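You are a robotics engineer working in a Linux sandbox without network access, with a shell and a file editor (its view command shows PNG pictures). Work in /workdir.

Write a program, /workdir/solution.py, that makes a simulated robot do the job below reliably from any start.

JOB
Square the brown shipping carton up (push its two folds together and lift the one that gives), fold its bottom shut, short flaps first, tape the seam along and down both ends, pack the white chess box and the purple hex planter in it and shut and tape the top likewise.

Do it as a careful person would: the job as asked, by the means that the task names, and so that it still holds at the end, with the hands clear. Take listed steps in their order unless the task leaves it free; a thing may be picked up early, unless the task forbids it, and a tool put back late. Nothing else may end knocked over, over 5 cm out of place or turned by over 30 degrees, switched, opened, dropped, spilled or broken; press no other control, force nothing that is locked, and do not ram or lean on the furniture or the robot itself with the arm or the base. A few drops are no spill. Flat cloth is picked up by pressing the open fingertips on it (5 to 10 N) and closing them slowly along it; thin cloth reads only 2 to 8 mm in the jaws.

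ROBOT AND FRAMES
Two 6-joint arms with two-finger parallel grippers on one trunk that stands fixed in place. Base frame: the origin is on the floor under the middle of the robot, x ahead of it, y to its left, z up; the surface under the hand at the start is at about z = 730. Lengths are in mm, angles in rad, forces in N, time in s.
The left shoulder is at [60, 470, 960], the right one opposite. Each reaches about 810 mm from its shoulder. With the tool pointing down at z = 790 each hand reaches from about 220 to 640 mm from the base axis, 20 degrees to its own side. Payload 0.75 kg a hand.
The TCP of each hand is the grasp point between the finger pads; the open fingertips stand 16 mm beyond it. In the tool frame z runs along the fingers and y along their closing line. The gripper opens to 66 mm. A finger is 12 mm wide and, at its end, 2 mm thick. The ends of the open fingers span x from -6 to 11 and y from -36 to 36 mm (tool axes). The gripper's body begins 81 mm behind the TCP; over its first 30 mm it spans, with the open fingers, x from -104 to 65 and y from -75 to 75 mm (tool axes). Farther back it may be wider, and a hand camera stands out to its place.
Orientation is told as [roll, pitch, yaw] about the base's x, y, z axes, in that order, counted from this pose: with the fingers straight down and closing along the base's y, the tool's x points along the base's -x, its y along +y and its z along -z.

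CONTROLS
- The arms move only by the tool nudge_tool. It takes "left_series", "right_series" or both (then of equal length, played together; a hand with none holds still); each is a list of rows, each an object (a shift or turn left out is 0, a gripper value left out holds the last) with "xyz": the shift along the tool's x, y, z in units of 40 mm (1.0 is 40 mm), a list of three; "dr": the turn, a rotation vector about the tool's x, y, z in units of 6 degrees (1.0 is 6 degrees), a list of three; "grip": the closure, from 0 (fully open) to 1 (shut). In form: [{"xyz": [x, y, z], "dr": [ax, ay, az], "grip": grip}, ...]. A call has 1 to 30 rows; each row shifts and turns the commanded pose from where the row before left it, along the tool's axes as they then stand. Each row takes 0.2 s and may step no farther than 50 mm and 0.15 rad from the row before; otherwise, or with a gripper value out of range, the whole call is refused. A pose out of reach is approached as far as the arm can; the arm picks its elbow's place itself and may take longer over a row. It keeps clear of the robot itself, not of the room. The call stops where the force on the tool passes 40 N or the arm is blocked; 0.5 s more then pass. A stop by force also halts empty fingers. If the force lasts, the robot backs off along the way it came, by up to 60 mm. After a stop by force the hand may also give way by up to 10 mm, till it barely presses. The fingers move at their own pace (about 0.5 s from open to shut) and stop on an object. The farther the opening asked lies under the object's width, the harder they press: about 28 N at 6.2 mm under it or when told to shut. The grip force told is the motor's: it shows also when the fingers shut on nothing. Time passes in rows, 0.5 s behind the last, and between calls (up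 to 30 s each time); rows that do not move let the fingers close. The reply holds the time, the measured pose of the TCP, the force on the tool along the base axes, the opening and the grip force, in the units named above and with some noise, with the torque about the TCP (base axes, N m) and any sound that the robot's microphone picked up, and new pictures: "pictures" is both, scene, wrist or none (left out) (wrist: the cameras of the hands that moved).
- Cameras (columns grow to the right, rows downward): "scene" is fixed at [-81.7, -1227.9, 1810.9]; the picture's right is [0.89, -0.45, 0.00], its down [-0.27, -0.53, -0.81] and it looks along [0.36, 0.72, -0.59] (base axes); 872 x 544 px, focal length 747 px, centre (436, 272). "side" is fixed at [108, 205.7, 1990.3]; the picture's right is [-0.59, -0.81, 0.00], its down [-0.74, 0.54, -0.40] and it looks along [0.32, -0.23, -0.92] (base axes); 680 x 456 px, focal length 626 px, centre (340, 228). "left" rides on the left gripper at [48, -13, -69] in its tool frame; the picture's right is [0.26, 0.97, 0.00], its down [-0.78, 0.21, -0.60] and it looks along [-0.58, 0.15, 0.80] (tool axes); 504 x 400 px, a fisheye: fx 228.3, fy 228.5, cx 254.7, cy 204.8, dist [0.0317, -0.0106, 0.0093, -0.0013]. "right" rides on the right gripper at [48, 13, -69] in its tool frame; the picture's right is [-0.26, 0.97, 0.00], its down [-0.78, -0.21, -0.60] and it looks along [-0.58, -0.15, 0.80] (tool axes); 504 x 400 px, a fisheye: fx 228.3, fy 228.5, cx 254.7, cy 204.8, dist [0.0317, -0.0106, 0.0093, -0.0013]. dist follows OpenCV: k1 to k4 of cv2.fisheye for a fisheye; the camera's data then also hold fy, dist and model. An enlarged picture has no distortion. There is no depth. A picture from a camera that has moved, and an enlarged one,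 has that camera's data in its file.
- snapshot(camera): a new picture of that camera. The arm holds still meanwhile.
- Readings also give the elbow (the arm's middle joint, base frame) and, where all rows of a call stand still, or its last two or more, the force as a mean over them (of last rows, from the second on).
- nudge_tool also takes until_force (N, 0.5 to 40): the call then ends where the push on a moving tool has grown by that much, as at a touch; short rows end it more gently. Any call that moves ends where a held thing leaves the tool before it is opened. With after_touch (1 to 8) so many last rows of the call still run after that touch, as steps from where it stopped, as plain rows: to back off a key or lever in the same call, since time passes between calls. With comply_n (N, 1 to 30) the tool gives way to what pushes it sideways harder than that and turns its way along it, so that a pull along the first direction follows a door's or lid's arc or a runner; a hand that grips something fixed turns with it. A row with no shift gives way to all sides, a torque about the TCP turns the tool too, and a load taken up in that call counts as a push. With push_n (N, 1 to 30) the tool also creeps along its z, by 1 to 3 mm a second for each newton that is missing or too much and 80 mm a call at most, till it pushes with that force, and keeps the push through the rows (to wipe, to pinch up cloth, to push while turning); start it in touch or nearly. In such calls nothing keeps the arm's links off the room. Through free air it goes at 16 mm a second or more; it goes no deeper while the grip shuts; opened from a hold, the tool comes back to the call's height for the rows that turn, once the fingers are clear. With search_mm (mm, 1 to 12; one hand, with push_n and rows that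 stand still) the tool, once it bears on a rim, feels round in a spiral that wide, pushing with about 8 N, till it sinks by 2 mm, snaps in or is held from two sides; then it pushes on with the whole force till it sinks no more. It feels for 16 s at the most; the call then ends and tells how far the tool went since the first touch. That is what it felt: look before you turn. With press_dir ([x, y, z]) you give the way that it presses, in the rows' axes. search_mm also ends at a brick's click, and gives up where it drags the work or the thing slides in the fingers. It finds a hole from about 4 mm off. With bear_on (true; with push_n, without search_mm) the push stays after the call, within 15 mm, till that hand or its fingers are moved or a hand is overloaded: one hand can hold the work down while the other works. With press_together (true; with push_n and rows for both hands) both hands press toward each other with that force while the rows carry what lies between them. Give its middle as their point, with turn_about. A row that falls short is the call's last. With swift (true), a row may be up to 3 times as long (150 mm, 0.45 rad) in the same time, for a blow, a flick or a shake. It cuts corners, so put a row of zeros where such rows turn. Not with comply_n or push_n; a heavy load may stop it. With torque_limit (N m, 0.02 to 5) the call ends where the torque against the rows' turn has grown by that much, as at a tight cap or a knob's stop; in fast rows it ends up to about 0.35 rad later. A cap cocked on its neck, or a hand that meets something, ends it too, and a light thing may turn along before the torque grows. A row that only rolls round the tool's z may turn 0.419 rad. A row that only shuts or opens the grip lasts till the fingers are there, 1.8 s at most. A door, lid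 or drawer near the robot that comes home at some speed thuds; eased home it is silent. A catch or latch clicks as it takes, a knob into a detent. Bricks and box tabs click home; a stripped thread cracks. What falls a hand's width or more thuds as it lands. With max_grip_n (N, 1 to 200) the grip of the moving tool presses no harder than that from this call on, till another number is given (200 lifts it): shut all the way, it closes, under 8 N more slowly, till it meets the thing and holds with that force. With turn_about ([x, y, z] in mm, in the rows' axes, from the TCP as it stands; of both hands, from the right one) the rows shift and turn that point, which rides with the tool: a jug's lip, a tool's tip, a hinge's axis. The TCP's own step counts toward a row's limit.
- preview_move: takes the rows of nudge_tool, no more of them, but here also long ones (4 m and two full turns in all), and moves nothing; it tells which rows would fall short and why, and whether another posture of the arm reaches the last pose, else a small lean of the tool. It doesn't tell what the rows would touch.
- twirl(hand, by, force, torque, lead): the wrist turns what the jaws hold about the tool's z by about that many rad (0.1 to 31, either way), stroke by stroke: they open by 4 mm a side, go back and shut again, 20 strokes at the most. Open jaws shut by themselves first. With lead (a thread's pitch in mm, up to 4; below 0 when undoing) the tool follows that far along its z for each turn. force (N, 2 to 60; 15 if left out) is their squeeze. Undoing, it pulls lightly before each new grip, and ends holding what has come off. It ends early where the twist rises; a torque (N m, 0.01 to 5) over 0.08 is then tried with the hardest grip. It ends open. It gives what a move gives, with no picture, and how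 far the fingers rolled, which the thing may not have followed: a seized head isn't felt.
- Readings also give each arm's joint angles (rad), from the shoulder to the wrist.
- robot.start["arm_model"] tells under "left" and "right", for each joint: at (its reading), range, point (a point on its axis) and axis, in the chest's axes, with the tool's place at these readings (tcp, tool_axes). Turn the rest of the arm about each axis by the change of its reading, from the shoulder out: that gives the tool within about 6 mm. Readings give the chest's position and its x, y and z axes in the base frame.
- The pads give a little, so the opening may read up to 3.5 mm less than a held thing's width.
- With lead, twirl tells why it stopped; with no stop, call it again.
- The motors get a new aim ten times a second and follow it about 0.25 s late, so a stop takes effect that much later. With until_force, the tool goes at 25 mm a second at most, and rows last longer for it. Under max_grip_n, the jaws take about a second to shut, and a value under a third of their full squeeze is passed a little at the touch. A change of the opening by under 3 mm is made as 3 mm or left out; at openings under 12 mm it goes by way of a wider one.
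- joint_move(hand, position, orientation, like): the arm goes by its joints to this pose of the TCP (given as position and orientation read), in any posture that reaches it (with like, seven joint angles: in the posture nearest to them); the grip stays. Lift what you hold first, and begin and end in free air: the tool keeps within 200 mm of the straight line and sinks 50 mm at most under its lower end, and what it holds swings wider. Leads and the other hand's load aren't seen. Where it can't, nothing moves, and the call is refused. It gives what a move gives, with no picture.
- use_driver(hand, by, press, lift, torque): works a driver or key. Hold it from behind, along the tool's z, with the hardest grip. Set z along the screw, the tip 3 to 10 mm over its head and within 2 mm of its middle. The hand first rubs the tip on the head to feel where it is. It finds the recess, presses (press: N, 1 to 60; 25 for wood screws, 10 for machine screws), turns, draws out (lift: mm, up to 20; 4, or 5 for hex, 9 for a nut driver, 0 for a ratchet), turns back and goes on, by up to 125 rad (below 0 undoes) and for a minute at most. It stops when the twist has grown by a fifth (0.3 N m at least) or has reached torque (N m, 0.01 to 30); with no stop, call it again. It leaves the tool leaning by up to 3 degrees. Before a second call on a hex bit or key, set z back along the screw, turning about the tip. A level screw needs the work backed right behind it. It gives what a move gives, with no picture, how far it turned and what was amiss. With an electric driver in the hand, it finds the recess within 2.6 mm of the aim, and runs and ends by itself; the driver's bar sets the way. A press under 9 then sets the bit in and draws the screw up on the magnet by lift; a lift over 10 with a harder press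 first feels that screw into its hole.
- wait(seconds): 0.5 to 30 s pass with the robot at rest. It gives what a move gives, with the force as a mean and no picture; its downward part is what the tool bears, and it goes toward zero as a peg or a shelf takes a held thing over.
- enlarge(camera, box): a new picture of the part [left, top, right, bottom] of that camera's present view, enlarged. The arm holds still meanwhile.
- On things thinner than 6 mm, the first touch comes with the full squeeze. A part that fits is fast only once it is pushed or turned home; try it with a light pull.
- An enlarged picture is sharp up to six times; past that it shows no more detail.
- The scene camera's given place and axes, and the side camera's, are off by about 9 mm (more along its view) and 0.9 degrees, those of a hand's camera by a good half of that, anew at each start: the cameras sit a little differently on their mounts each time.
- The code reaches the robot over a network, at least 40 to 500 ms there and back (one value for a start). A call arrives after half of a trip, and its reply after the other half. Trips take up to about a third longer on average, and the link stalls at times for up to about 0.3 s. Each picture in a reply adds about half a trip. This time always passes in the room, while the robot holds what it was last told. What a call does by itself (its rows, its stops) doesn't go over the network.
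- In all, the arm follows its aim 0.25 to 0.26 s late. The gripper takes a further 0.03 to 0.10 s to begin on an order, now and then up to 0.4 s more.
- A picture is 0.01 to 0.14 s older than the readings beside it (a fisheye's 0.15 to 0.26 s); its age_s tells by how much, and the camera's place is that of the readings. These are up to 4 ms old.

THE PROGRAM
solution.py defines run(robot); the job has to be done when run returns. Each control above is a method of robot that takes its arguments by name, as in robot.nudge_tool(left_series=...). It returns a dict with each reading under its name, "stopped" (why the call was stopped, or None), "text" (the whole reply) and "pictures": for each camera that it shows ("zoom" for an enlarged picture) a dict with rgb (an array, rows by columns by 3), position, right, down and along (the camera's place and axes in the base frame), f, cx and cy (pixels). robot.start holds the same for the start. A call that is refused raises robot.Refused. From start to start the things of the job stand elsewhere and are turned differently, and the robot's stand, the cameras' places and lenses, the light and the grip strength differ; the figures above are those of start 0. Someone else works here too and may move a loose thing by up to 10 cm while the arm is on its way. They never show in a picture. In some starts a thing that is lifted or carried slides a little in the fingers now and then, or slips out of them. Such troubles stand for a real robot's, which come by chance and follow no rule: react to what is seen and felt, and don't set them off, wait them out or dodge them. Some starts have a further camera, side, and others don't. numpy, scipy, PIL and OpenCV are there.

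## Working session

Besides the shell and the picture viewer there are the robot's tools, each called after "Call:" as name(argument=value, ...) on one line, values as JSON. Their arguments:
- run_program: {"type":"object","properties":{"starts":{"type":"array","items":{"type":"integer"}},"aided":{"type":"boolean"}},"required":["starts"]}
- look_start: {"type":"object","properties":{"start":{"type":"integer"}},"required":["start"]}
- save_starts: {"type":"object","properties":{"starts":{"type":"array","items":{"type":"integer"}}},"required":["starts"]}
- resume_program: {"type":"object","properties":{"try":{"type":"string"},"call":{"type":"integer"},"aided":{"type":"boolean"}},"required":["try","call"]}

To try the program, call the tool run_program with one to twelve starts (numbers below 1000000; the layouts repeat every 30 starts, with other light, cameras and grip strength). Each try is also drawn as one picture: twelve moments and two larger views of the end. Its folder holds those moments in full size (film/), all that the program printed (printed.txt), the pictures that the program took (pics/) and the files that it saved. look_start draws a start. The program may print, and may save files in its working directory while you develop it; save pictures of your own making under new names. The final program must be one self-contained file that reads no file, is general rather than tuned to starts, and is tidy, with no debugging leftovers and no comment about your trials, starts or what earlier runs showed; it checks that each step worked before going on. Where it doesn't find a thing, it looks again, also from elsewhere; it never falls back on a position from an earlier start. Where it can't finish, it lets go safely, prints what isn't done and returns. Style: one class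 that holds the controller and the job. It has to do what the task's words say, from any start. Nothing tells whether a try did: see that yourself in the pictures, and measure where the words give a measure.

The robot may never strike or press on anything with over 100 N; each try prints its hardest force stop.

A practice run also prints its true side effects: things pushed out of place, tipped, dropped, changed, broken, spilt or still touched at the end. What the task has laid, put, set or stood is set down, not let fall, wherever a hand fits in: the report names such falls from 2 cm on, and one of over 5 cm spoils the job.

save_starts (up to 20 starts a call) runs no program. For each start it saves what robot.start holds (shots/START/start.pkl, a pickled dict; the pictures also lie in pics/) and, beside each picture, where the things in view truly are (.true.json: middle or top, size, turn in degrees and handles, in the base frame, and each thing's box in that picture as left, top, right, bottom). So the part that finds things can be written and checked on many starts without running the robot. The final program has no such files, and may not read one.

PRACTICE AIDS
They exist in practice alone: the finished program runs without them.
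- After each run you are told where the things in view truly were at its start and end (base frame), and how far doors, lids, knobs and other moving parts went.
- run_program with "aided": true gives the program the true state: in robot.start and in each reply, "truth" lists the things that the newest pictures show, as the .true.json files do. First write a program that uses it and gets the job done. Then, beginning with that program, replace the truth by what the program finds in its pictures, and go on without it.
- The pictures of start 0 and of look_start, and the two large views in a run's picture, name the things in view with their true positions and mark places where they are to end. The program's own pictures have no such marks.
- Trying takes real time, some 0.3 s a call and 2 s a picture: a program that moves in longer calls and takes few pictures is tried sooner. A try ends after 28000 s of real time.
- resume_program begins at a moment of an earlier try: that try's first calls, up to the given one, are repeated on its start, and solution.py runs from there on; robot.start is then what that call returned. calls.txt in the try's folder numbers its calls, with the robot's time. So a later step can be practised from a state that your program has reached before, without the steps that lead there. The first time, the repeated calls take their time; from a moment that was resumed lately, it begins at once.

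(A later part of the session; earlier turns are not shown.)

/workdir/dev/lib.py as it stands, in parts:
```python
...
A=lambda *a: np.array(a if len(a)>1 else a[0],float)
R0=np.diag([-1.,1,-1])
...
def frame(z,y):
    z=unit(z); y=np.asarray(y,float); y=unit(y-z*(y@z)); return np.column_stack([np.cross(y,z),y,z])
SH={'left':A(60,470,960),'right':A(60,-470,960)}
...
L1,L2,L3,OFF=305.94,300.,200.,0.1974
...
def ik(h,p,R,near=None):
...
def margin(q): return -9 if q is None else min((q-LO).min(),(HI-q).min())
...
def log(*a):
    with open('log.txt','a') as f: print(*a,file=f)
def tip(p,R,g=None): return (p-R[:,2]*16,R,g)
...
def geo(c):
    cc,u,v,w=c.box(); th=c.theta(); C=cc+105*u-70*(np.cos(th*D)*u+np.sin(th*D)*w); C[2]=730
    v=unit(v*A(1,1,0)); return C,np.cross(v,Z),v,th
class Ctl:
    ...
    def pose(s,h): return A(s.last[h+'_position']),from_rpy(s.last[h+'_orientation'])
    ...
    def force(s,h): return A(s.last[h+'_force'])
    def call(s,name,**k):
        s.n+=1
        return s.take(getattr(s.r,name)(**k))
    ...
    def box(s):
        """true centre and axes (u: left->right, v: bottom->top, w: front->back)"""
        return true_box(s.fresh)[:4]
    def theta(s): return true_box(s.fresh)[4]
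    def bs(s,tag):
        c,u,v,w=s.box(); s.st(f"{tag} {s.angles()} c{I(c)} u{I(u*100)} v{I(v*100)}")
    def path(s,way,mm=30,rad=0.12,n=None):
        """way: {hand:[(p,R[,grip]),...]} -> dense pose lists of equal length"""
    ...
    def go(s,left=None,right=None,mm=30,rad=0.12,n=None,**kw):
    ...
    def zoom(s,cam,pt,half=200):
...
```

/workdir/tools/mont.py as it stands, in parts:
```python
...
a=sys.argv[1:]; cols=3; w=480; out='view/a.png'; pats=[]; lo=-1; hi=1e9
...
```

View /workdir/view/a.png

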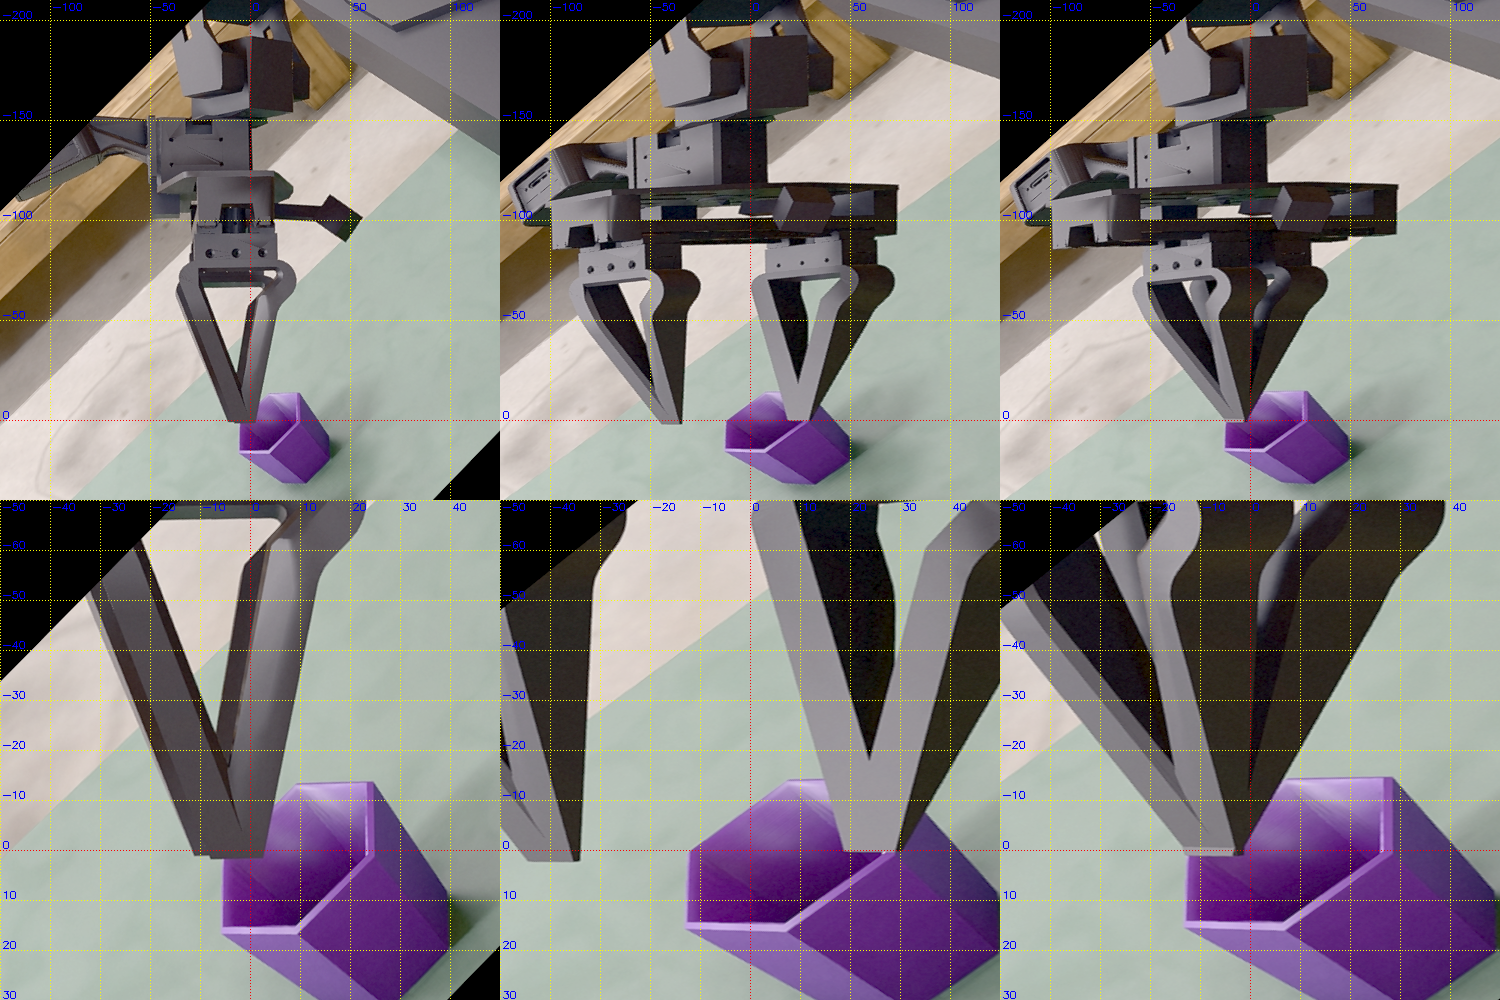

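```bash
cd /workdir; cat >> dev/lib.py <<'E'
def lowz(p,R,w=0):
    """height of the fingertips' lowest corner"""
    return min((p+R@A(x,y,16))[2] for x in (0,11) for y in (-w/2-2,w/2+2))
def touch(c,hands,z0=730):
    """lower the hands till each rests lightly on the surface; gives the read height of its lowest corner there"""
    out={}; lag={}
    for h in hands: lag[h]=(c.pose(h)[0]-c.cmd[h][0])[2]
    for k in range(12):
        todo=[h for h in hands if h not in out]
        if not todo: break
        before={h:c.pose(h)[0][2] for h in todo}
        c.go(**{h:(c.cmd[h][0]-Z*4,None) for h in todo})
        for h in todo:
            if before[h]-c.pose(h)[0][2]<1.8 and (c.pose(h)[0]-c.cmd[h][0])[2]>2:
                out[h]=lowz(*c.pose(h),c.last[h+'_width'])-z0
    return out
E
cat > solution.py <<'E'
import sys; sys.path.insert(0,'/workdir/dev')
from lib import *
def run(robot):
    c=Ctl(robot)
    for tl,tr,g,hr in [(.45,.8,1,0),(.45,.8,1,8),(.45,.6,1,0),(.6,.8,1,0),(.3,.8,1,0),(.45,.8,0,0),(.45,.6,0,0),(.3,.3,1,0),(.3,.3,0,0)]:
        C,u,v,a0=geo(c); B=C+u*140; Aa=C-u*210
        RL=frame(u*np.sin(tl)-Z*np.cos(tl),v)
        RR=frame(-u*np.sin(tr)-Z*np.cos(tr),-v)
        c.go(left=tip(Aa-u*20+Z*40,RL,g),right=tip(B+u*20+Z*40,RR,g))
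        c.go(left=tip(Aa-u*20+Z*15,RL,g),right=tip(B+u*20+Z*15,RR,g),mm=15)
        t=touch(c,('left','right'))
        tz=lambda h:lowz(*c.pose(h),c.last[h+'_width'])-730-t[h]
        l=c.cmd['left'][0]+u*20; r=c.cmd['right'][0]-u*20
        l[2]=c.pose('left')[0][2]-2; r[2]=c.pose('right')[0][2]-2+hr
        gap=lambda:(c.pose('right')[0]+16*c.pose('right')[1][:,2]-c.pose('left')[0]-16*c.pose('left')[1][:,2])@u
        o=f"tl{tl} tr{tr} g{g} hr{hr}: touch {t['left']:.1f} {t['right']:.1f}"
        for d,z in ((25,0),(25,20),(35,20),(35,45),(42,80)):
            if geo(c)[3]>5: break
            c.go(left=(l+u*min(d,30),None),right=(r-u*(2*d-min(d,30))+Z*z,None),mm=10); o+=f" |z{tz('left'):.0f},{tz('right'):.0f} g{gap():.0f} F{-c.force('right')@-u:.0f} u{c.box()[1][2]*100:.0f} w{geo(c)[3]}"
        c.go(left=(l-u*20+Z*5,None),right=[(r+u*5+Z*10,None),(r+u*25+Z*10,None)],mm=10)
        log(o,' end',geo(c)[3])
E
```

```text
(no output)
```

Call:
run_program(starts=[2], aided=true)

```text
start 2: the program ran to its end; ended at 159 s after 107 calls; force stops 12, the hardest at 56 N; side effects: order carton left top is still touched; picture: runs/012_start2/film.png
truly, at the start (base frame, mm): brown shipping carton middle [385.0, -88.0, 732.0], turned -100.0 degrees; white chess box middle [536.0, 98.0, 749.0], turned -46.0 degrees; brown shipping carton inside top [341.0, -80.0, 803.0], turned -100.0 degrees; purple hex planter middle [477.0, 228.0, 751.0], turned -63.0 degrees; brown shipping carton back wall middle [361.0, -225.0, 741.0], turned to 178.0 degrees (shut 90.0, open 0.0); brown shipping carton back bottom flap middle [276.0, -211.0, 741.0], turned to 0.0 degrees (shut 90.0, open 0.0); brown shipping carton back top flap middle [447.0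, -240.0, 741.0], turned to 0.0 degrees (shut 90.0, open 0.0); brown shipping carton right bottom flap middle [274.0, -246.0, 734.0], turned to -0.0 degrees (shut 90.0, open 0.0); brown shipping carton left wall middle [391.0, -53.0, 738.0], turned to 2.0 degrees (shut 90.0, open 0.0); brown shipping carton front bottom flap middle [300.0, -73.0, 732.0], turned to 0.0 degrees (shut 90.0, open 0.0); brown shipping carton front top flap middle [470.0, -102.0, 732.0], turned to 0.0 degrees (shut 90.0, open 0.0); brown shipping carton left bottom flap middle [310.0, -39.0, 738.0], turned to 0.0 degrees (shut 90.0, open 0.0); brown shipping carton left top flap middle [472.0, -67.0, 738.0], turned to 0.0 degrees (shut 90.0, open 0.0); carton leaflet middle [779.0, -173.0, 863.0], turned -94.0 degrees
truly, at the end (base frame, mm): brown shipping carton middle [339.0, -131.0, 732.0], turned -93.0 degrees; white chess box middle [536.0, 98.0, 749.0], turned -46.0 degrees; brown shipping carton inside top [294.0, -128.0, 804.0], turned -93.0 degrees; purple hex planter middle [477.0, 228.0, 751.0], turned -63.0 degrees; brown shipping carton left wall middle [341.0, -96.0, 738.0], turned to 2.0 degrees (shut 90.0, open 0.0); brown shipping carton left top flap middle [423.0, -101.0, 738.0], turned to 0.4 degrees (shut 90.0, open 0.0); brown shipping carton left bottom flap middle [258.0, -91.0, 738.0], turned to 0.0 degrees (shut 90.0, open 0.0); brown shipping carton front top flap middle [425.0, -136.0, 732.0], turned to 0.0 degrees (shut 90.0, open 0.0); brown shipping carton right wall middle [328.0, -306.0, 734.0], turned to 2.0 degrees (shut 90.0, open 0.0); brown shipping carton front bottom flap middle [252.0, -126.0, 732.0], turned to 0.0 degrees (shut 90.0, open 0.0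); brown shipping carton right top flap middle [410.0, -311.0, 734.0], turned to -0.0 degrees (shut 90.0, open 0.0); brown shipping carton back wall middle [330.0, -271.0, 741.0], turned to 178.0 degrees (shut 90.0, open 0.0); brown shipping carton back top flap middle [416.0, -276.0, 741.0], turned to 0.0 degrees (shut 90.0, open 0.0); brown shipping carton back bottom flap middle [244.0, -265.0, 741.0], turned to 0.0 degrees (shut 90.0, open 0.0); blue tape gun middle [618.0, -498.0, 759.0], turned -11.0 degrees; carton leaflet middle [779.0, -173.0, 863.0], turned -94.0 degrees
truly, parts that move: brown shipping carton back wall turns from 90 (shut) to 0 (open) degrees: 178 at the start, 178 to 178 on the way, 178 at the end; brown shipping carton back bottom flap turns from 90 (shut) to 0 (open) degrees: 0 at the start, 0 to 0 on the way, 0 at the end; brown shipping carton back top flap turns from 90 (shut) to 0 (open) degrees: 0 at the start, 0 to 0 on the way, 0 at the end; brown shipping carton right bottom flap turns from 90 (shut) to 0 (open) degrees: -0 at the start, -0 to -0 on the way, -0 at the end; brown shipping carton left wall turns from 90 (shut) to 0 (open) degrees: 2 at the start, 2 to 2 on the way, 2 at the end; brown shipping carton front bottom flap turns from 90 (shut) to 0 (open) degrees: 0 at the start, 0 to 0 on the way, 0 at the end; brown shipping carton front top flap turns from 90 (shut) to 0 (open) degrees: 0 at the start, 0 to 0 on the way, 0 at the end; brown shipping carton left bottom flap turns from 90 (shut) to 0 (open) degrees: 0 at the start, 0 to 0 on the way, 0 at the end
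```

```bash
cd /workdir; tools/lg
```

```text
tl0.45 tr0.8 g1 hr0: touch 5.9 0.5 |z0,1 g368 F-1 u0 w2.0 |z1,14 g312 F0 u0 w2.0 |z1,14 g294 F2 u0 w2.0 |z1,39 g292 F-1 u0 w2.0 |z1,74 g280 F0 u0 w2.0  end 2.0
tl0.45 tr0.8 g1 hr8: touch 5.9 0.5 |z1,1 g335 F9 u-1 w2.0 |z1,23 g314 F0 u0 w2.0 |z1,24 g293 F1 u0 w2.0 |z1,48 g293 F-1 u0 w2.0 |z1,81 g280 F1 u0 w2.0  end 2.0
tl0.45 tr0.6 g1 hr0: touch 6.0 -0.9 |z0,0 g396 F0 u0 w2.0 |z1,13 g311 F1 u0 w2.0 |z1,15 g291 F2 u0 w2.0 |z1,38 g291 F-1 u0 w2.0 |z1,71 g278 F0 u0 w2.0  end 2.0
tl0.6 tr0.8 g1 hr0: touch 7.0 0.3 |z1,0 g380 F-0 u0 w2.0 |z1,15 g310 F1 u0 w2.0 |z1,15 g291 F1 u0 w2.0 |z1,39 g290 F0 u0 w2.0 |z1,75 g276 F-0 u0 w2.0  end 2.0
tl0.3 tr0.8 g1 hr0: touch 5.5 0.3 |z1,0 g370 F-3 u0 w2.0 |z14,16 g310 F1 u0 w2.0 |z13,15 g306 F-1 u0 w2.0 |z31,38 g280 F-0 u0 w2.0 |z8,73 g270 F3 u0 w2.0  end 2.0
tl0.45 tr0.8 g0 hr0: touch 7.0 0.7 |z0,1 g381 F-2 u0 w2.0 |z3,15 g313 F1 u0 w2.0 |z3,15 g293 F0 u0 w2.0 |z3,39 g293 F1 u0 w2.0 |z3,75 g280 F1 u0 w2.0  end 2.0
tl0.45 tr0.6 g0 hr0: touch 7.0 0.3 |z-0,0 g396 F-1 u0 w2.0 |z1,15 g310 F1 u0 w2.0 |z0,15 g290 F1 u0 w2.0 |z0,40 g289 F-1 u0 w2.0 |z0,73 g276 F1 u0 w2.0  end 2.0
tl0.3 tr0.3 g1 hr0: touch 5.6 -1.5 |z0,1 g382 F-2 u0 w2.0 |z2,14 g312 F1 u0 w2.0 |z25,15 g292 F-1 u0 w2.0 |z8,39 g285 F1 u0 w2.0 |z8,73 g270 F2 u0 w2.0  end 2.0
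tl0.3 tr0.3 g0 hr0: touch 5.7 -0.4 |z5,0 g373 F-0 u0 w2.0 |z6,15 g315 F2 u0 w2.0 |z6,16 g294 F3 u0 w2.0 |z6,38 g294 F2 u0 w2.0 |z6,73 g281 F2 u0 w2.0  end 2.0
```

```bash
cd /workdir; cat > solution.py <<'E'
import sys; sys.path.insert(0,'/workdir/dev')
from lib import *
def run(robot):
    c=Ctl(robot); rng=np.random.default_rng(0); out=[]
    base={'left':A(380,330,900),'right':A(380,-330,900)}
    for i in range(12):
        tg={}
        for h in SH:
            while True:
                p=base[h]+rng.uniform(-1,1,3)*A(70,150,50); R=Rot.from_rotvec(rng.normal(size=3)*0.4).as_matrix()@R0
                q=ik(h,p,R)
                if margin(q)>0.3 and q[4]>0.4 and R[2,2]<-0.6 and abs(q[3])<1.5 and abs(q[5])<2: break
            tg[h]=(p,R)
        for k in range(6):
            if k:
                sc=(0,25,12,6,3,15)[k]
                tg={h:(t[0]+rng.normal(size=3)*sc/1.7,Rot.from_rotvec(rng.normal(size=3)*sc*0.002).as_matrix()@t[1]) for h,t in tg.items()}
            c.go(**tg)
            out.append({h:(c.cmd[h],c.pose(h),c.q(h),c.force(h),c.last[h+'_torque']) for h in SH})
    pickle.dump(out,open('id.pkl','wb'))
E
cat > tools/ident.py <<'E'
import sys; sys.path.insert(0,'/workdir/dev')
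from lib import *
import glob
for f in sorted(glob.glob('/workdir/runs/*/id.pkl')):
  out=pickle.load(open(f,'rb')); print(f)
  for h in SH:
    Q=A([o[h][2] for o in out]); QM=A([ik(h,*o[h][1],near=o[h][2]) for o in out]); QC=A([ik(h,*o[h][0],near=o[h][2]) for o in out])
    E=(QC-QM)[1:]*1000; dQ=np.diff(QM,axis=0)*1000
    for j in range(6):
        up=dQ[:,j]>6; dn=dQ[:,j]<-6; big=abs(dQ[:,j])>100; st=abs(dQ[:,j])<1.5
        print(h[0],j,'up %.1f±%.1f dn %.1f±%.1f  big %.1f±%.1f  stuck range %.1f %.1f'%(E[up&~big,j].mean(),E[up&~big,j].std(),E[dn&~big,j].mean(),E[dn&~big,j].std(),(E[big,j]*np.sign(dQ[big,j])).mean(),(E[big,j]*np.sign(dQ[big,j])).std(),E[st,j].min(initial=0),E[st,j].max(initial=0)))
E
```

```text
(no output)
```

Call:
run_program(starts=[2,29], aided=true)

```text
start 2: the program ran to its end; ended at 100 s after 72 calls; force stops 0; side effects: none; picture: runs/013_start2/film.png
truly, at the start (base frame, mm): brown shipping carton middle [385.0, -88.0, 732.0], turned -100.0 degrees; white chess box middle [536.0, 98.0, 749.0], turned -46.0 degrees; brown shipping carton inside top [341.0, -80.0, 803.0], turned -100.0 degrees; purple hex planter middle [477.0, 228.0, 751.0], turned -63.0 degrees; brown shipping carton back wall middle [361.0, -225.0, 741.0], turned to 178.0 degrees (shut 90.0, open 0.0); brown shipping carton back bottom flap middle [276.0, -211.0, 741.0], turned to 0.0 degrees (shut 90.0, open 0.0); brown shipping carton back top flap middle [447.0, -240.0, 741.0], turned to 0.0 degrees (shut 90.0, open 0.0); brown shipping carton right bottom flap middle [274.0, -246.0, 734.0], turned to -0.0 degrees (shut 90.0, open 0.0); brown shipping carton left wall middle [391.0, -53.0, 738.0], turned to 2.0 degrees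 (shut 90.0, open 0.0); brown shipping carton front bottom flap middle [300.0, -73.0, 732.0], turned to 0.0 degrees (shut 90.0, open 0.0); brown shipping carton front top flap middle [470.0, -102.0, 732.0], turned to 0.0 degrees (shut 90.0, open 0.0); brown shipping carton left bottom flap middle [310.0, -39.0, 738.0], turned to 0.0 degrees (shut 90.0, open 0.0); brown shipping carton left top flap middle [472.0, -67.0, 738.0], turned to 0.0 degrees (shut 90.0, open 0.0); carton leaflet middle [779.0, -173.0, 863.0], turned -94.0 degrees
truly, at the end (base frame, mm): brown shipping carton middle [385.0, -88.0, 732.0], turned -100.0 degrees; white chess box middle [536.0, 98.0, 749.0], turned -46.0 degrees; brown shipping carton inside top [341.0, -80.0, 803.0], turned -100.0 degrees; purple hex planter middle [477.0, 228.0, 751.0], turned -63.0 degrees; brown shipping carton back wall middle [361.0, -225.0, 741.0], turned to 178.0 degrees (shut 90.0, open 0.0); brown shipping carton right bottom flap middle [274.0, -246.0, 734.0], turned to -0.0 degrees (shut 90.0, open 0.0); brown shipping carton back bottom flap middle [276.0, -211.0, 741.0], turned to 0.0 degrees (shut 90.0, open 0.0); brown shipping carton back top flap middle [447.0, -240.0, 741.0], turned to 0.0 degrees (shut 90.0, open 0.0); brown shipping carton front bottom flap middle [300.0, -73.0, 732.0], turned to 0.0 degrees (shut 90.0, open 0.0); brown shipping carton front top flap middle [470.0, -102.0, 732.0], turned to 0.0 degrees (shut 90.0, open 0.0); brown shipping carton left wall middle [391.0, -53.0, 738.0], turned to 2.0 degrees (shut 90.0, open 0.0); brown shipping carton left bottom flap middle [310.0, -39.0, 738.0], turned to 0.0 degrees (shut 90.0, open 0.0); brown shipping carton left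 top flap middle [472.0, -67.0, 738.0], turned to 0.0 degrees (shut 90.0, open 0.0); blue tape gun middle [618.0, -498.0, 759.0], turned -11.0 degrees
truly, parts that move: brown shipping carton back wall turns from 90 (shut) to 0 (open) degrees: 178 at the start, 178 to 178 on the way, 178 at the end; brown shipping carton back bottom flap turns from 90 (shut) to 0 (open) degrees: 0 at the start, 0 to 0 on the way, 0 at the end; brown shipping carton back top flap turns from 90 (shut) to 0 (open) degrees: 0 at the start, 0 to 0 on the way, 0 at the end; brown shipping carton right bottom flap turns from 90 (shut) to 0 (open) degrees: -0 at the start, -0 to -0 on the way, -0 at the end; brown shipping carton left wall turns from 90 (shut) to 0 (open) degrees: 2 at the start, 2 to 2 on the way, 2 at the end; brown shipping carton front bottom flap turns from 90 (shut) to 0 (open) degrees: 0 at the start, 0 to 0 on the way, 0 at the end; brown shipping carton front top flap turns from 90 (shut) to 0 (open) degrees: 0 at the start, 0 to 0 on the way, 0 at the end; brown shipping carton left bottom flap turns from 90 (shut) to 0 (open) degrees: 0 at the start, 0 to 0 on the way, 0 at the end

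start 29: the program ran to its end; ended at 84 s after 72 calls; force stops 0; side effects: none; picture: runs/013_start29/film.png
truly, at the start (base frame, mm): white chess box middle [481.0, 171.0, 749.0], turned 139.0 degrees; brown shipping carton inside top [384.0, -79.0, 803.0], turned -98.0 degrees; purple hex planter middle [409.0, 283.0, 751.0], turned 148.0 degrees; brown shipping carton left bottom flap middle [351.0, -39.0, 738.0], turned to 0.0 degrees (shut 90.0, open 0.0); brown shipping carton front bottom flap middle [342.0, -73.0, 732.0], turned to 0.0 degrees (shut 90.0, open 0.0); brown shipping carton back bottom flap middle [323.0, -212.0, 741.0], turned to 0.0 degrees (shut 90.0, open 0.0); brown shipping carton left wall middle [433.0, -50.0, 738.0], turned to 2.0 degrees (shut 90.0, open 0.0); brown shipping carton right bottom flap middle [322.0, -247.0, 734.0], turned to -0.0 degrees (shut 90.0, open 0.0); brown shipping carton back wall middle [409.0, -223.0, 741.0], turned to 178.0 degrees (shut 90.0, open 0.0); brown shipping carton right wall middle [404.0, -258.0, 734.0], turned to 2.0 degrees (shut 90.0, open 0.0); brown shipping carton left top flap middle [514.0, -61.0, 738.0], turned to 0.0 degrees (shut 90.0, open 0.0); brown shipping carton front top flap middle [513.0, -97.0, 732.0], turned to 0.0 degrees (shut 90.0, open 0.0); brown shipping carton back top flap middle [494.0, -235.0, 741.0], turned to 0.0 degrees (shut 90.0, open 0.0); brown shipping carton right top flap middle [486.0, -270.0, 734.0], turned to -0.0 degrees (shut 90.0, open 0.0)
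truly, at the end (base frame, mm): white chess box middle [481.0, 171.0, 749.0], turned 139.0 degrees; brown shipping carton inside top [384.0, -79.0, 803.0], turned -98.0 degrees; purple hex planter middle [343.0, 269.0, 751.0], turned 150.0 degrees; brown shipping carton right bottom flap middle [322.0, -247.0, 734.0], turned to -0.0 degrees (shut 90.0, open 0.0); brown shipping carton right wall middle [404.0, -258.0, 734.0], turned to 2.0 degrees (shut 90.0, open 0.0); brown shipping carton back bottom flap middle [323.0, -212.0, 741.0], turned to 0.0 degrees (shut 90.0, open 0.0); brown shipping carton back wall middle [409.0, -223.0, 741.0], turned to 178.0 degrees (shut 90.0, open 0.0); brown shipping carton right top flap middle [486.0, -270.0, 734.0], turned to -0.0 degrees (shut 90.0, open 0.0); brown shipping carton back top flap middle [494.0, -235.0, 741.0], turned to 0.0 degrees (shut 90.0, open 0.0); brown shipping carton front bottom flap middle [342.0, -73.0, 732.0], turned to 0.0 degrees (shut 90.0, open 0.0); brown shipping carton left bottom flap middle [351.0, -39.0, 738.0], turned to 0.0 degrees (shut 90.0, open 0.0); brown shipping carton left wall middle [433.0, -50.0, 738.0], turned to 2.0 degrees (shut 90.0, open 0.0); brown shipping carton front top flap middle [513.0, -97.0, 732.0], turned to 0.0 degrees (shut 90.0, open 0.0); brown shipping carton left top flap middle [514.0, -61.0, 738.0], turned to 0.0 degrees (shut 90.0, open 0.0); blue tape gun middle [596.0, -486.0, 759.0], turned 4.0 degrees; carton leaflet middle [762.0, -161.0, 863.0], turned -83.0 degrees
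truly, parts that move: brown shipping carton left bottom flap turns from 90 (shut) to 0 (open) degrees: 0 at the start, 0 to 0 on the way, 0 at the end; brown shipping carton front bottom flap turns from 90 (shut) to 0 (open) degrees: 0 at the start, 0 to 0 on the way, 0 at the end; brown shipping carton back bottom flap turns from 90 (shut) to 0 (open) degrees: 0 at the start, 0 to 0 on the way, 0 at the end; brown shipping carton left wall turns from 90 (shut) to 0 (open) degrees: 2 at the start, 2 to 2 on the way, 2 at the end; brown shipping carton right bottom flap turns from 90 (shut) to 0 (open) degrees: -0 at the start, -0 to -0 on the way, -0 at the end; brown shipping carton back wall turns from 90 (shut) to 0 (open) degrees: 178 at the start, 178 to 178 on the way, 178 at the end; brown shipping carton right wall turns from 90 (shut) to 0 (open) degrees: 2 at the start, 2 to 2 on the way, 2 at the end; brown shipping carton left top flap turns from 90 (shut) to 0 (open) degrees: 0 at the start, 0 to 0 on the way, 0 at the end
```

```bash
cd /workdir; python3 tools/ident.py 2>&1 | grep -v -i warn
```

```text
/workdir/runs/013_start2/id.pkl
l 0 up 5.0±2.7 dn -7.2±2.4  big 4.0±2.5  stuck range -8.9 5.4
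l 1 up 6.7±2.7 dn -7.1±6.4  big 4.3±4.7  stuck range -18.2 6.1
l 2 up 7.7±4.1 dn -9.8±3.1  big 3.9±8.2  stuck range -11.5 13.0
l 3 up -2.3±12.6 dn -12.3±7.8  big 0.9±17.5  stuck range -40.5 0.0
l 4 up 1.6±4.7 dn -1.1±3.6  big 2.3±3.7  stuck range -6.7 6.2
l 5 up 10.9±6.0 dn -3.4±10.6  big 8.0±13.2  stuck range 0.0 34.8
r 0 up 4.2±1.7 dn -4.3±1.9  big 4.6±1.3  stuck range -4.7 6.2
r 1 up 9.5±3.0 dn -10.1±6.3  big 6.7±4.3  stuck range -15.1 9.9
r 2 up 4.3±4.8 dn -11.1±2.6  big 8.3±6.0  stuck range -13.2 4.4
r 3 up -5.7±8.1 dn -10.3±5.8  big 4.2±13.0  stuck range -13.4 2.4
r 4 up 3.6±2.8 dn -1.0±3.8  big 3.2±3.8  stuck range -6.0 5.5
r 5 up 9.7±5.8 dn 0.6±9.0  big 9.3±9.1  stuck range -9.2 17.0
/workdir/runs/013_start29/id.pkl
l 0 up 3.7±2.7 dn -4.2±2.6  big 4.8±3.1  stuck range -6.5 5.9
l 1 up 4.2±4.2 dn -8.5±5.9  big 3.4±5.9  stuck range -22.9 7.4
l 2 up 7.4±5.3 dn -9.4±3.9  big 4.5±9.6  stuck range -14.7 9.6
l 3 up -8.8±10.8 dn -15.8±10.4  big 2.3±20.5  stuck range -15.6 0.0
l 4 up 1.7±4.7 dn -2.0±3.3  big 3.3±4.7  stuck range -6.0 3.4
l 5 up 18.2±9.1 dn 1.5±8.6  big 6.0±13.0  stuck range -4.1 19.9
r 0 up 4.6±2.9 dn -2.2±3.4  big 3.6±2.3  stuck range -5.6 9.9
r 1 up 9.5±3.8 dn -10.3±5.5  big 5.9±3.4  stuck range -18.5 12.8
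r 2 up 0.9±5.4 dn -15.0±2.2  big 6.9±7.6  stuck range -20.9 0.0
r 3 up -15.1±8.2 dn -22.1±8.8  big 4.2±20.8  stuck range -24.2 0.0
r 4 up 3.1±5.5 dn -3.4±6.0  big 1.9±6.3  stuck range -13.8 9.8
r 5 up 14.4±5.4 dn 7.9±9.9  big 11.6±15.1  stuck range -0.2 18.0
```

```bash
cd /workdir
cat >> dev/lib.py <<'E'
def settle(c,tg,tol=1.2,tries=4,axes=(1,1,1)):
    """tg {hand: TCP position}: shift the commands till the readings are there"""
    for k in range(tries):
        e={h:(p-c.pose(h)[0])*A(axes) for h,p in tg.items()}
        e={h:v for h,v in e.items() if np.linalg.norm(v)>tol}
        if not e: break
        c.go(**{h:(c.cmd[h][0]+v,None) for h,v in e.items()})
E
cat > solution.py <<'E'
import sys; sys.path.insert(0,'/workdir/dev')
from lib import *
def run(robot):
    c=Ctl(robot)
    for tl,tr,g,hr in [(.5,.6,1,3),(.5,.6,1,6),(.5,.45,1,4),(.5,.75,1,2),(.65,.6,1,3),(.5,.6,0,3),(.5,.45,0,4),(.35,.6,1,3)]:
        C,u,v,a0=geo(c); B=C+u*140; Aa=C-u*210
        RL=frame(u*np.sin(tl)-Z*np.cos(tl),v)
        RR=frame(-u*np.sin(tr)-Z*np.cos(tr),-v)
        c.go(left=tip(Aa-u*12+Z*40,RL,g),right=tip(B+u*20+Z*40,RR,g))
        c.go(left=tip(Aa-u*12+Z*15,RL,g),right=tip(B+u*20+Z*15,RR,g),mm=15)
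        t=touch(c,('left','right'))
        tz=lambda h:lowz(*c.pose(h),c.last[h+'_width'])-730-t[h]
        r=c.pose('right')[0]+Z*hr
        c.go(right=(c.cmd['right'][0]+Z*(8+hr),None)); settle(c,{'right':r},axes=(0,0,1),tol=.8)
        gap=lambda:(c.pose('right')[0]+16*c.pose('right')[1][:,2]-c.pose('left')[0]-16*c.pose('left')[1][:,2])@u
        o=f"tl{tl} tr{tr} g{g} hr{hr}: touch {t['left']:.1f} {t['right']:.1f} hov{tz('right'):.1f}"
        c.go(right=(c.cmd['right'][0]-u*20,None),mm=10); o+=f",{tz('right'):.1f}"; settle(c,{'right':r},axes=(0,0,1),tol=.8)
        r=c.cmd['right'][0]
        for d,z in ((20,0),(35,0),(35,15),(45,30),(50,60)):
            if geo(c)[3]>5: break
            rr=c.go(right=(r-u*d+Z*z,None),mm=10); o+=f" |z{tz('left'):.0f},{tz('right'):.0f} g{gap():.0f} F{c.force('right')@u:.0f} u{c.box()[1][2]*100:.0f} w{geo(c)[3]}"+('STOP' if rr['stopped'] else '')
        c.go(left=(c.cmd['left'][0]+Z*20,None),right=[(r+u*5+Z*10,None),(r+u*35+Z*10,None)],mm=10)
        log(o,' end',geo(c)[3])
E
```

```text
(no output)
```

Call:
run_program(starts=[2], aided=true)

```text
start 2: the program ran to its end; ended at 159 s after 126 calls; force stops 0; side effects: none; picture: runs/014_start2/film.png
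truly, at the start (base frame, mm): brown shipping carton middle [385.0, -88.0, 732.0], turned -100.0 degrees; white chess box middle [536.0, 98.0, 749.0], turned -46.0 degrees; brown shipping carton inside top [341.0, -80.0, 803.0], turned -100.0 degrees; purple hex planter middle [477.0, 228.0, 751.0], turned -63.0 degrees; brown shipping carton back wall middle [361.0, -225.0, 741.0], turned to 178.0 degrees (shut 90.0, open 0.0); brown shipping carton back bottom flap middle [276.0, -211.0, 741.0], turned to 0.0 degrees (shut 90.0, open 0.0); brown shipping carton back top flap middle [447.0, -240.0, 741.0], turned to 0.0 degrees (shut 90.0, open 0.0); brown shipping carton right bottom flap middle [274.0, -246.0, 734.0], turned to -0.0 degrees (shut 90.0, open 0.0); brown shipping carton left wall middle [391.0, -53.0, 738.0], turned to 2.0 degrees (shut 90.0, open 0.0); brown shipping carton front bottom flap middle [300.0, -73.0, 732.0], turned to 0.0 degrees (shut 90.0, open 0.0); brown shipping carton front top flap middle [470.0, -102.0, 732.0], turned to 0.0 degrees (shut 90.0, open 0.0); brown shipping carton left bottom flap middle [310.0, -39.0, 738.0], turned to 0.0 degrees (shut 90.0, open 0.0); brown shipping carton left top flap middle [472.0, -67.0, 738.0], turned to 0.0 degrees (shut 90.0, open 0.0); carton leaflet middle [779.0, -173.0, 863.0], turned -94.0 degrees
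truly, at the end (base frame, mm): brown shipping carton middle [416.0, -21.0, 732.0], turned -99.0 degrees; white chess box middle [545.0, 111.0, 749.0], turned -39.0 degrees; brown shipping carton inside top [372.0, -14.0, 803.0], turned -99.0 degrees; purple hex planter middle [477.0, 228.0, 751.0], turned -63.0 degrees; brown shipping carton left wall middle [422.0, 14.0, 742.0], turned to 5.3 degrees (shut 90.0, open 0.0); brown shipping carton left bottom flap middle [340.0, 27.0, 742.0], turned to 0.0 degrees (shut 90.0, open 0.0); brown shipping carton right wall middle [390.0, -194.0, 738.0], turned to 5.3 degrees (shut 90.0, open 0.0); brown shipping carton left top flap middle [503.0, 2.0, 742.0], turned to 0.0 degrees (shut 90.0, open 0.0); brown shipping carton front bottom flap middle [331.0, -8.0, 732.0], turned to 0.2 degrees (shut 90.0, open 0.0); brown shipping carton right bottom flap middle [308.0, -181.0, 738.0], turned to 0.0 degrees (shut 90.0, open 0.0); brown shipping carton front top flap middle [502.0, -34.0, 732.0], turned to 0.6 degrees (shut 90.0, open 0.0); brown shipping carton back wall middle [395.0, -158.0, 748.0], turned to 174.7 degrees (shut 90.0, open 0.0); brown shipping carton back top flap middle [481.0, -171.0, 748.0], turned to 0.1 degrees (shut 90.0, open 0.0); brown shipping carton back bottom flap middle [310.0, -145.0, 748.0], turned to 0.0 degrees (shut 90.0, open 0.0); blue tape gun middle [618.0, -498.0, 759.0], turned -11.0 degrees; carton leaflet middle [779.0, -173.0, 863.0], turned -94.0 degrees
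truly, parts that move: brown shipping carton back wall turns from 90 (shut) to 0 (open) degrees: 178 at the start, 155.5 to 178 on the way, 174.7 at the end; brown shipping carton back bottom flap turns from 90 (shut) to 0 (open) degrees: 0 at the start, 0 to 0 on the way, 0 at the end; brown shipping carton back top flap turns from 90 (shut) to 0 (open) degrees: 0 at the start, 0 to 0.1 on the way, 0.1 at the end; brown shipping carton right bottom flap turns from 90 (shut) to 0 (open) degrees: -0 at the start, -0 to 0.1 on the way, 0 at the end; brown shipping carton left wall turns from 90 (shut) to 0 (open) degrees: 2 at the start, 2 to 24.5 on the way, 5.3 at the end; brown shipping carton front bottom flap turns from 90 (shut) to 0 (open) degrees: 0 at the start, 0 to 0.2 on the way, 0.2 at the end; brown shipping carton front top flap turns from 90 (shut) to 0 (open) degrees: 0 at the start, 0 to 0.6 on the way, 0.6 at the end; brown shipping carton left bottom flap turns from 90 (shut) to 0 (open) degrees: 0 at the start, 0 to 0 on the way, 0 at the end
```

```bash
cd /workdir; tools/lg
```

```text
tl0.5 tr0.6 g1 hr3: touch 5.9 -0.9 hov3.4,3.8 |z-0,5 g340 F2 u0 w2.0 |z0,5 g336 F14 u-1 w2.0 |z0,17 g326 F0 u-1 w2.0 |z0,31 g318 F2 u-1 w2.0 |z0,61 g313 F2 u-1 w2.0  end 2.0
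tl0.5 tr0.6 g1 hr6: touch 5.8 -1.3 hov6.5,7.3 |z-0,6 g339 F3 u-0 w2.0 |z-0,6 g335 F14 u-1 w2.0 |z0,15 g326 F-0 u-0 w2.0 |z0,30 g317 F0 u0 w2.0 |z0,60 g312 F1 u0 w2.0  end 2.0
tl0.5 tr0.45 g1 hr4: touch 5.7 -2.0 hov4.1,6.7 |z-0,2 g342 F7 u-1 w2.0 |z-0,1 g340 F15 u-1 w2.0 |z-0,9 g341 F9 u-0 w4.699999999999989 |z-0,23 g341 F15 u-0 w11.199999999999989  end 2.0
tl0.5 tr0.75 g1 hr2: touch 5.3 -0.9 hov1.7,1.9 |z0,3 g339 F2 u-1 w2.0 |z-0,4 g337 F12 u-1 w2.0 |z-0,16 g325 F0 u-1 w2.0 |z0,31 g317 F2 u-1 w2.0 |z0,61 g312 F-0 u-1 w2.0  end 2.0
tl0.65 tr0.6 g1 hr3: touch 4.1 -2.3 hov2.3,3.4 |z-0,5 g343 F5 u0 w2.0 |z-0,7 g339 F14 u0 w2.0 |z0,16 g324 F-0 u0 w2.0 |z0,31 g316 F1 u0 w2.0 |z0,60 g312 F1 u0 w2.0  end 2.0
tl0.5 tr0.6 g0 hr3: touch 5.7 -2.5 hov2.5,3.0 |z-1,6 g343 F3 u-1 w2.0 |z-1,6 g342 F15 u-1 w2.0 |z-1,16 g327 F0 u0 w2.0 |z-1,32 g319 F1 u0 w2.0 |z-1,61 g314 F1 u0 w2.0  end 2.0
tl0.5 tr0.45 g0 hr4: touch 5.8 -2.3 hov3.6,7.2 |z-1,3 g347 F8 u-1 w2.0 |z-1,1 g346 F18 u-1 w2.0 |z-1,7 g347 F9 u1 w2.0999999999999943 |z-2,19 g347 F13 u3 w4.300000000000011 |z-2,52 g338 F10 u-1 w24.5  end 5.300000000000011
tl0.35 tr0.6 g1 hr3: touch 4.7 -2.2 hov3.7,5.6  end 5.300000000000011
```

```bash
cd /workdir
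sed -i 's/for x in (0,11) for y in/for x in (-6,11) for y in/' dev/lib.py
cat > dev/steps.py <<'E'
from lib import *
def square(c,top=160):
    for hr in (8,6,10,7):
        C,u,v,a0=geo(c); B=C+u*140; Aa=C-u*210
        RL=lambda t:frame(u*np.sin(t)-Z*np.cos(t),v)
        RR=lambda t:frame(-u*np.sin(t)-Z*np.cos(t),-u*np.cos(t)+Z*np.sin(t))
        def low(p,t=0.45): R=RR(t); return tip(p+R[:,1]*34,R,0)
        c.go(left=tip(Aa-u*15+Z*40,RL(.35),1),right=low(B+u*20+Z*40))
        c.go(left=tip(Aa-u*15+Z*15,RL(.35),1),right=low(B+u*20+Z*12),mm=15)
        t=touch(c,('left','right'))
        tz=lambda h:lowz(*c.pose(h),c.last[h+'_width'])-730-t[h]
        r=c.pose('right')[0]+Z*hr
        c.go(right=(c.cmd['right'][0]+Z*(8+hr)-u*15,None)); settle(c,{'right':r},axes=(0,0,1),tol=.8)
        gap=lambda:(c.pose('right')[0]+c.pose('right')[1]@A(0,-33,16)-c.pose('left')[0]-16*c.pose('left')[1][:,2])@u
        o=f"hr{hr}: touch {t['left']:.1f} {t['right']:.1f} hov{tz('right'):.1f}"
        r=c.cmd['right'][0]
        for d,z in ((20,0),(35,0),(40,15),(45,30),(50,60)):
            if c.theta()>12: break
            rr=c.go(right=(r-u*d+Z*z,None),mm=10); o+=f" |z{tz('left'):.0f},{tz('right'):.0f} g{gap():.0f} F{c.force('right')@u:.0f} u{c.box()[1][2]*100:.0f} w{c.theta():.1f}"+('STOP' if rr['stopped'] else '')
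        log(o)
        if c.theta()>5: break
        c.go(left=(c.cmd['left'][0]+Z*20,None),right=[(r+u*5+Z*10,None),(r+u*35+Z*10,None)],mm=10)
    pl=c.pose('left')[0]+16*c.pose('left')[1][:,2]; Aa=pl*A(1,1,0)+Z*730+u*5; C=Aa+u*210
    def vee(a,t,d=0):
        Bc=C+u*(140*np.cos(a*D)-d)+Z*(4+140*np.sin(a*D)); R=RR(t)
        dep=min(33/np.tan(a*D/2),35)
        return tip(Bc+R[:,2]*(dep-4),R,0)
    for a,tl in ((35,.5),(50,.7),(65,.85),(80,.9),(95,.9),(105,.9)):
        c.go(left=tip(Aa+u*0+Z*(t['left']+(tl-.35)*25),RL(tl),1),right=vee(a,min(0.45+a*D*.4,np.pi/2-a*D/2),8),mm=10); c.bs(f'arc {a}')
    c.go(left=(c.cmd['left'][0]-u*60+Z*60,None),mm=10); c.bs('left off')
    c.go(left=(c.cmd['left'][0]-u*100+Z*60,None),mm=20)
    for a in np.arange(120,top+1,10):
        c.go(right=vee(a,np.pi/2-a*D/2),mm=10); c.bs(f'arc {a}')
    c.zoom('side',C+Z*30,200)
    c.go(right=[vee(a,np.pi/2-a*D/2) for a in (150,140,125,110,95)],mm=10); c.bs('back')
    c.go(right=(c.cmd['right'][0]+u*60+Z*70,None),mm=10); c.bs('off1')
    c.call('wait',seconds=3); c.bs('wait')
E
cat > solution.py <<'E'
import sys; sys.path.insert(0,'/workdir/dev')
from steps import *
def run(robot):
    c=Ctl(robot); square(c)
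E
```

```text
(no output)
```

Call:
run_program(starts=[2], aided=true)

```text
start 2: the program ran to its end; ended at 112 s after 77 calls; force stops 0; side effects: none; picture: runs/015_start2/film.png
truly, at the start (base frame, mm): brown shipping carton middle [385.0, -88.0, 732.0], turned -100.0 degrees; white chess box middle [536.0, 98.0, 749.0], turned -46.0 degrees; brown shipping carton inside top [341.0, -80.0, 803.0], turned -100.0 degrees; purple hex planter middle [477.0, 228.0, 751.0], turned -63.0 degrees; brown shipping carton back wall middle [361.0, -225.0, 741.0], turned to 178.0 degrees (shut 90.0, open 0.0); brown shipping carton back bottom flap middle [276.0, -211.0, 741.0], turned to 0.0 degrees (shut 90.0, open 0.0); brown shipping carton back top flap middle [447.0, -240.0, 741.0], turned to 0.0 degrees (shut 90.0, open 0.0); brown shipping carton right bottom flap middle [274.0, -246.0, 734.0], turned to -0.0 degrees (shut 90.0, open 0.0); brown shipping carton left wall middle [391.0, -53.0, 738.0], turned to 2.0 degrees (shut 90.0, open 0.0); brown shipping carton front bottom flap middle [300.0, -73.0, 732.0], turned to 0.0 degrees (shut 90.0, open 0.0); brown shipping carton front top flap middle [470.0, -102.0, 732.0], turned to 0.0 degrees (shut 90.0, open 0.0); brown shipping carton left bottom flap middle [310.0, -39.0, 738.0], turned to 0.0 degrees (shut 90.0, open 0.0); brown shipping carton left top flap middle [472.0, -67.0, 738.0], turned to 0.0 degrees (shut 90.0, open 0.0); carton leaflet middle [779.0, -173.0, 863.0], turned -94.0 degrees
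truly, at the end (base frame, mm): brown shipping carton middle [389.0, -67.0, 732.0], turned -100.0 degrees; white chess box middle [536.0, 98.0, 749.0], turned -46.0 degrees; brown shipping carton inside top [345.0, -59.0, 803.0], turned -100.0 degrees; purple hex planter middle [477.0, 228.0, 751.0], turned -63.0 degrees; brown shipping carton back wall middle [366.0, -205.0, 741.0], turned to 178.0 degrees (shut 90.0, open 0.0); brown shipping carton right wall middle [360.0, -239.0, 734.0], turned to 2.0 degrees (shut 90.0, open 0.0); brown shipping carton back top flap middle [451.0, -219.0, 741.0], turned to 0.0 degrees (shut 90.0, open 0.0); brown shipping carton back bottom flap middle [280.0, -190.0, 741.0], turned to 0.0 degrees (shut 90.0, open 0.0); brown shipping carton right top flap middle [441.0, -253.0, 734.0], turned to -0.0 degrees (shut 90.0, open 0.0); brown shipping carton right bottom flap middle [278.0, -226.0, 734.0], turned to -0.0 degrees (shut 90.0, open 0.0); brown shipping carton front top flap middle [474.0, -81.0, 732.0], turned to 0.0 degrees (shut 90.0, open 0.0); brown shipping carton left wall middle [395.0, -32.0, 738.0], turned to 2.0 degrees (shut 90.0, open 0.0); brown shipping carton front bottom flap middle [304.0, -52.0, 732.0], turned to 0.0 degrees (shut 90.0, open 0.0); brown shipping carton left bottom flap middle [313.0, -18.0, 738.0], turned to 0.0 degrees (shut 90.0, open 0.0); brown shipping carton left top flap middle [476.0, -46.0, 738.0], turned to 0.0 degrees (shut 90.0, open 0.0); carton leaflet middle [779.0, -173.0, 863.0], turned -94.0 degrees
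truly, parts that move: brown shipping carton back wall turns from 90 (shut) to 0 (open) degrees: 178 at the start, 178 to 178 on the way, 178 at the end; brown shipping carton back bottom flap turns from 90 (shut) to 0 (open) degrees: 0 at the start, 0 to 0 on the way, 0 at the end; brown shipping carton back top flap turns from 90 (shut) to 0 (open) degrees: 0 at the start, 0 to 0 on the way, 0 at the end; brown shipping carton right bottom flap turns from 90 (shut) to 0 (open) degrees: -0 at the start, -0 to -0 on the way, -0 at the end; brown shipping carton left wall turns from 90 (shut) to 0 (open) degrees: 2 at the start, 2 to 2 on the way, 2 at the end; brown shipping carton front bottom flap turns from 90 (shut) to 0 (open) degrees: 0 at the start, 0 to 0 on the way, 0 at the end; brown shipping carton front top flap turns from 90 (shut) to 0 (open) degrees: 0 at the start, 0 to 0 on the way, 0 at the end; brown shipping carton left bottom flap turns from 90 (shut) to 0 (open) degrees: 0 at the start, 0 to 0 on the way, 0 at the end
```

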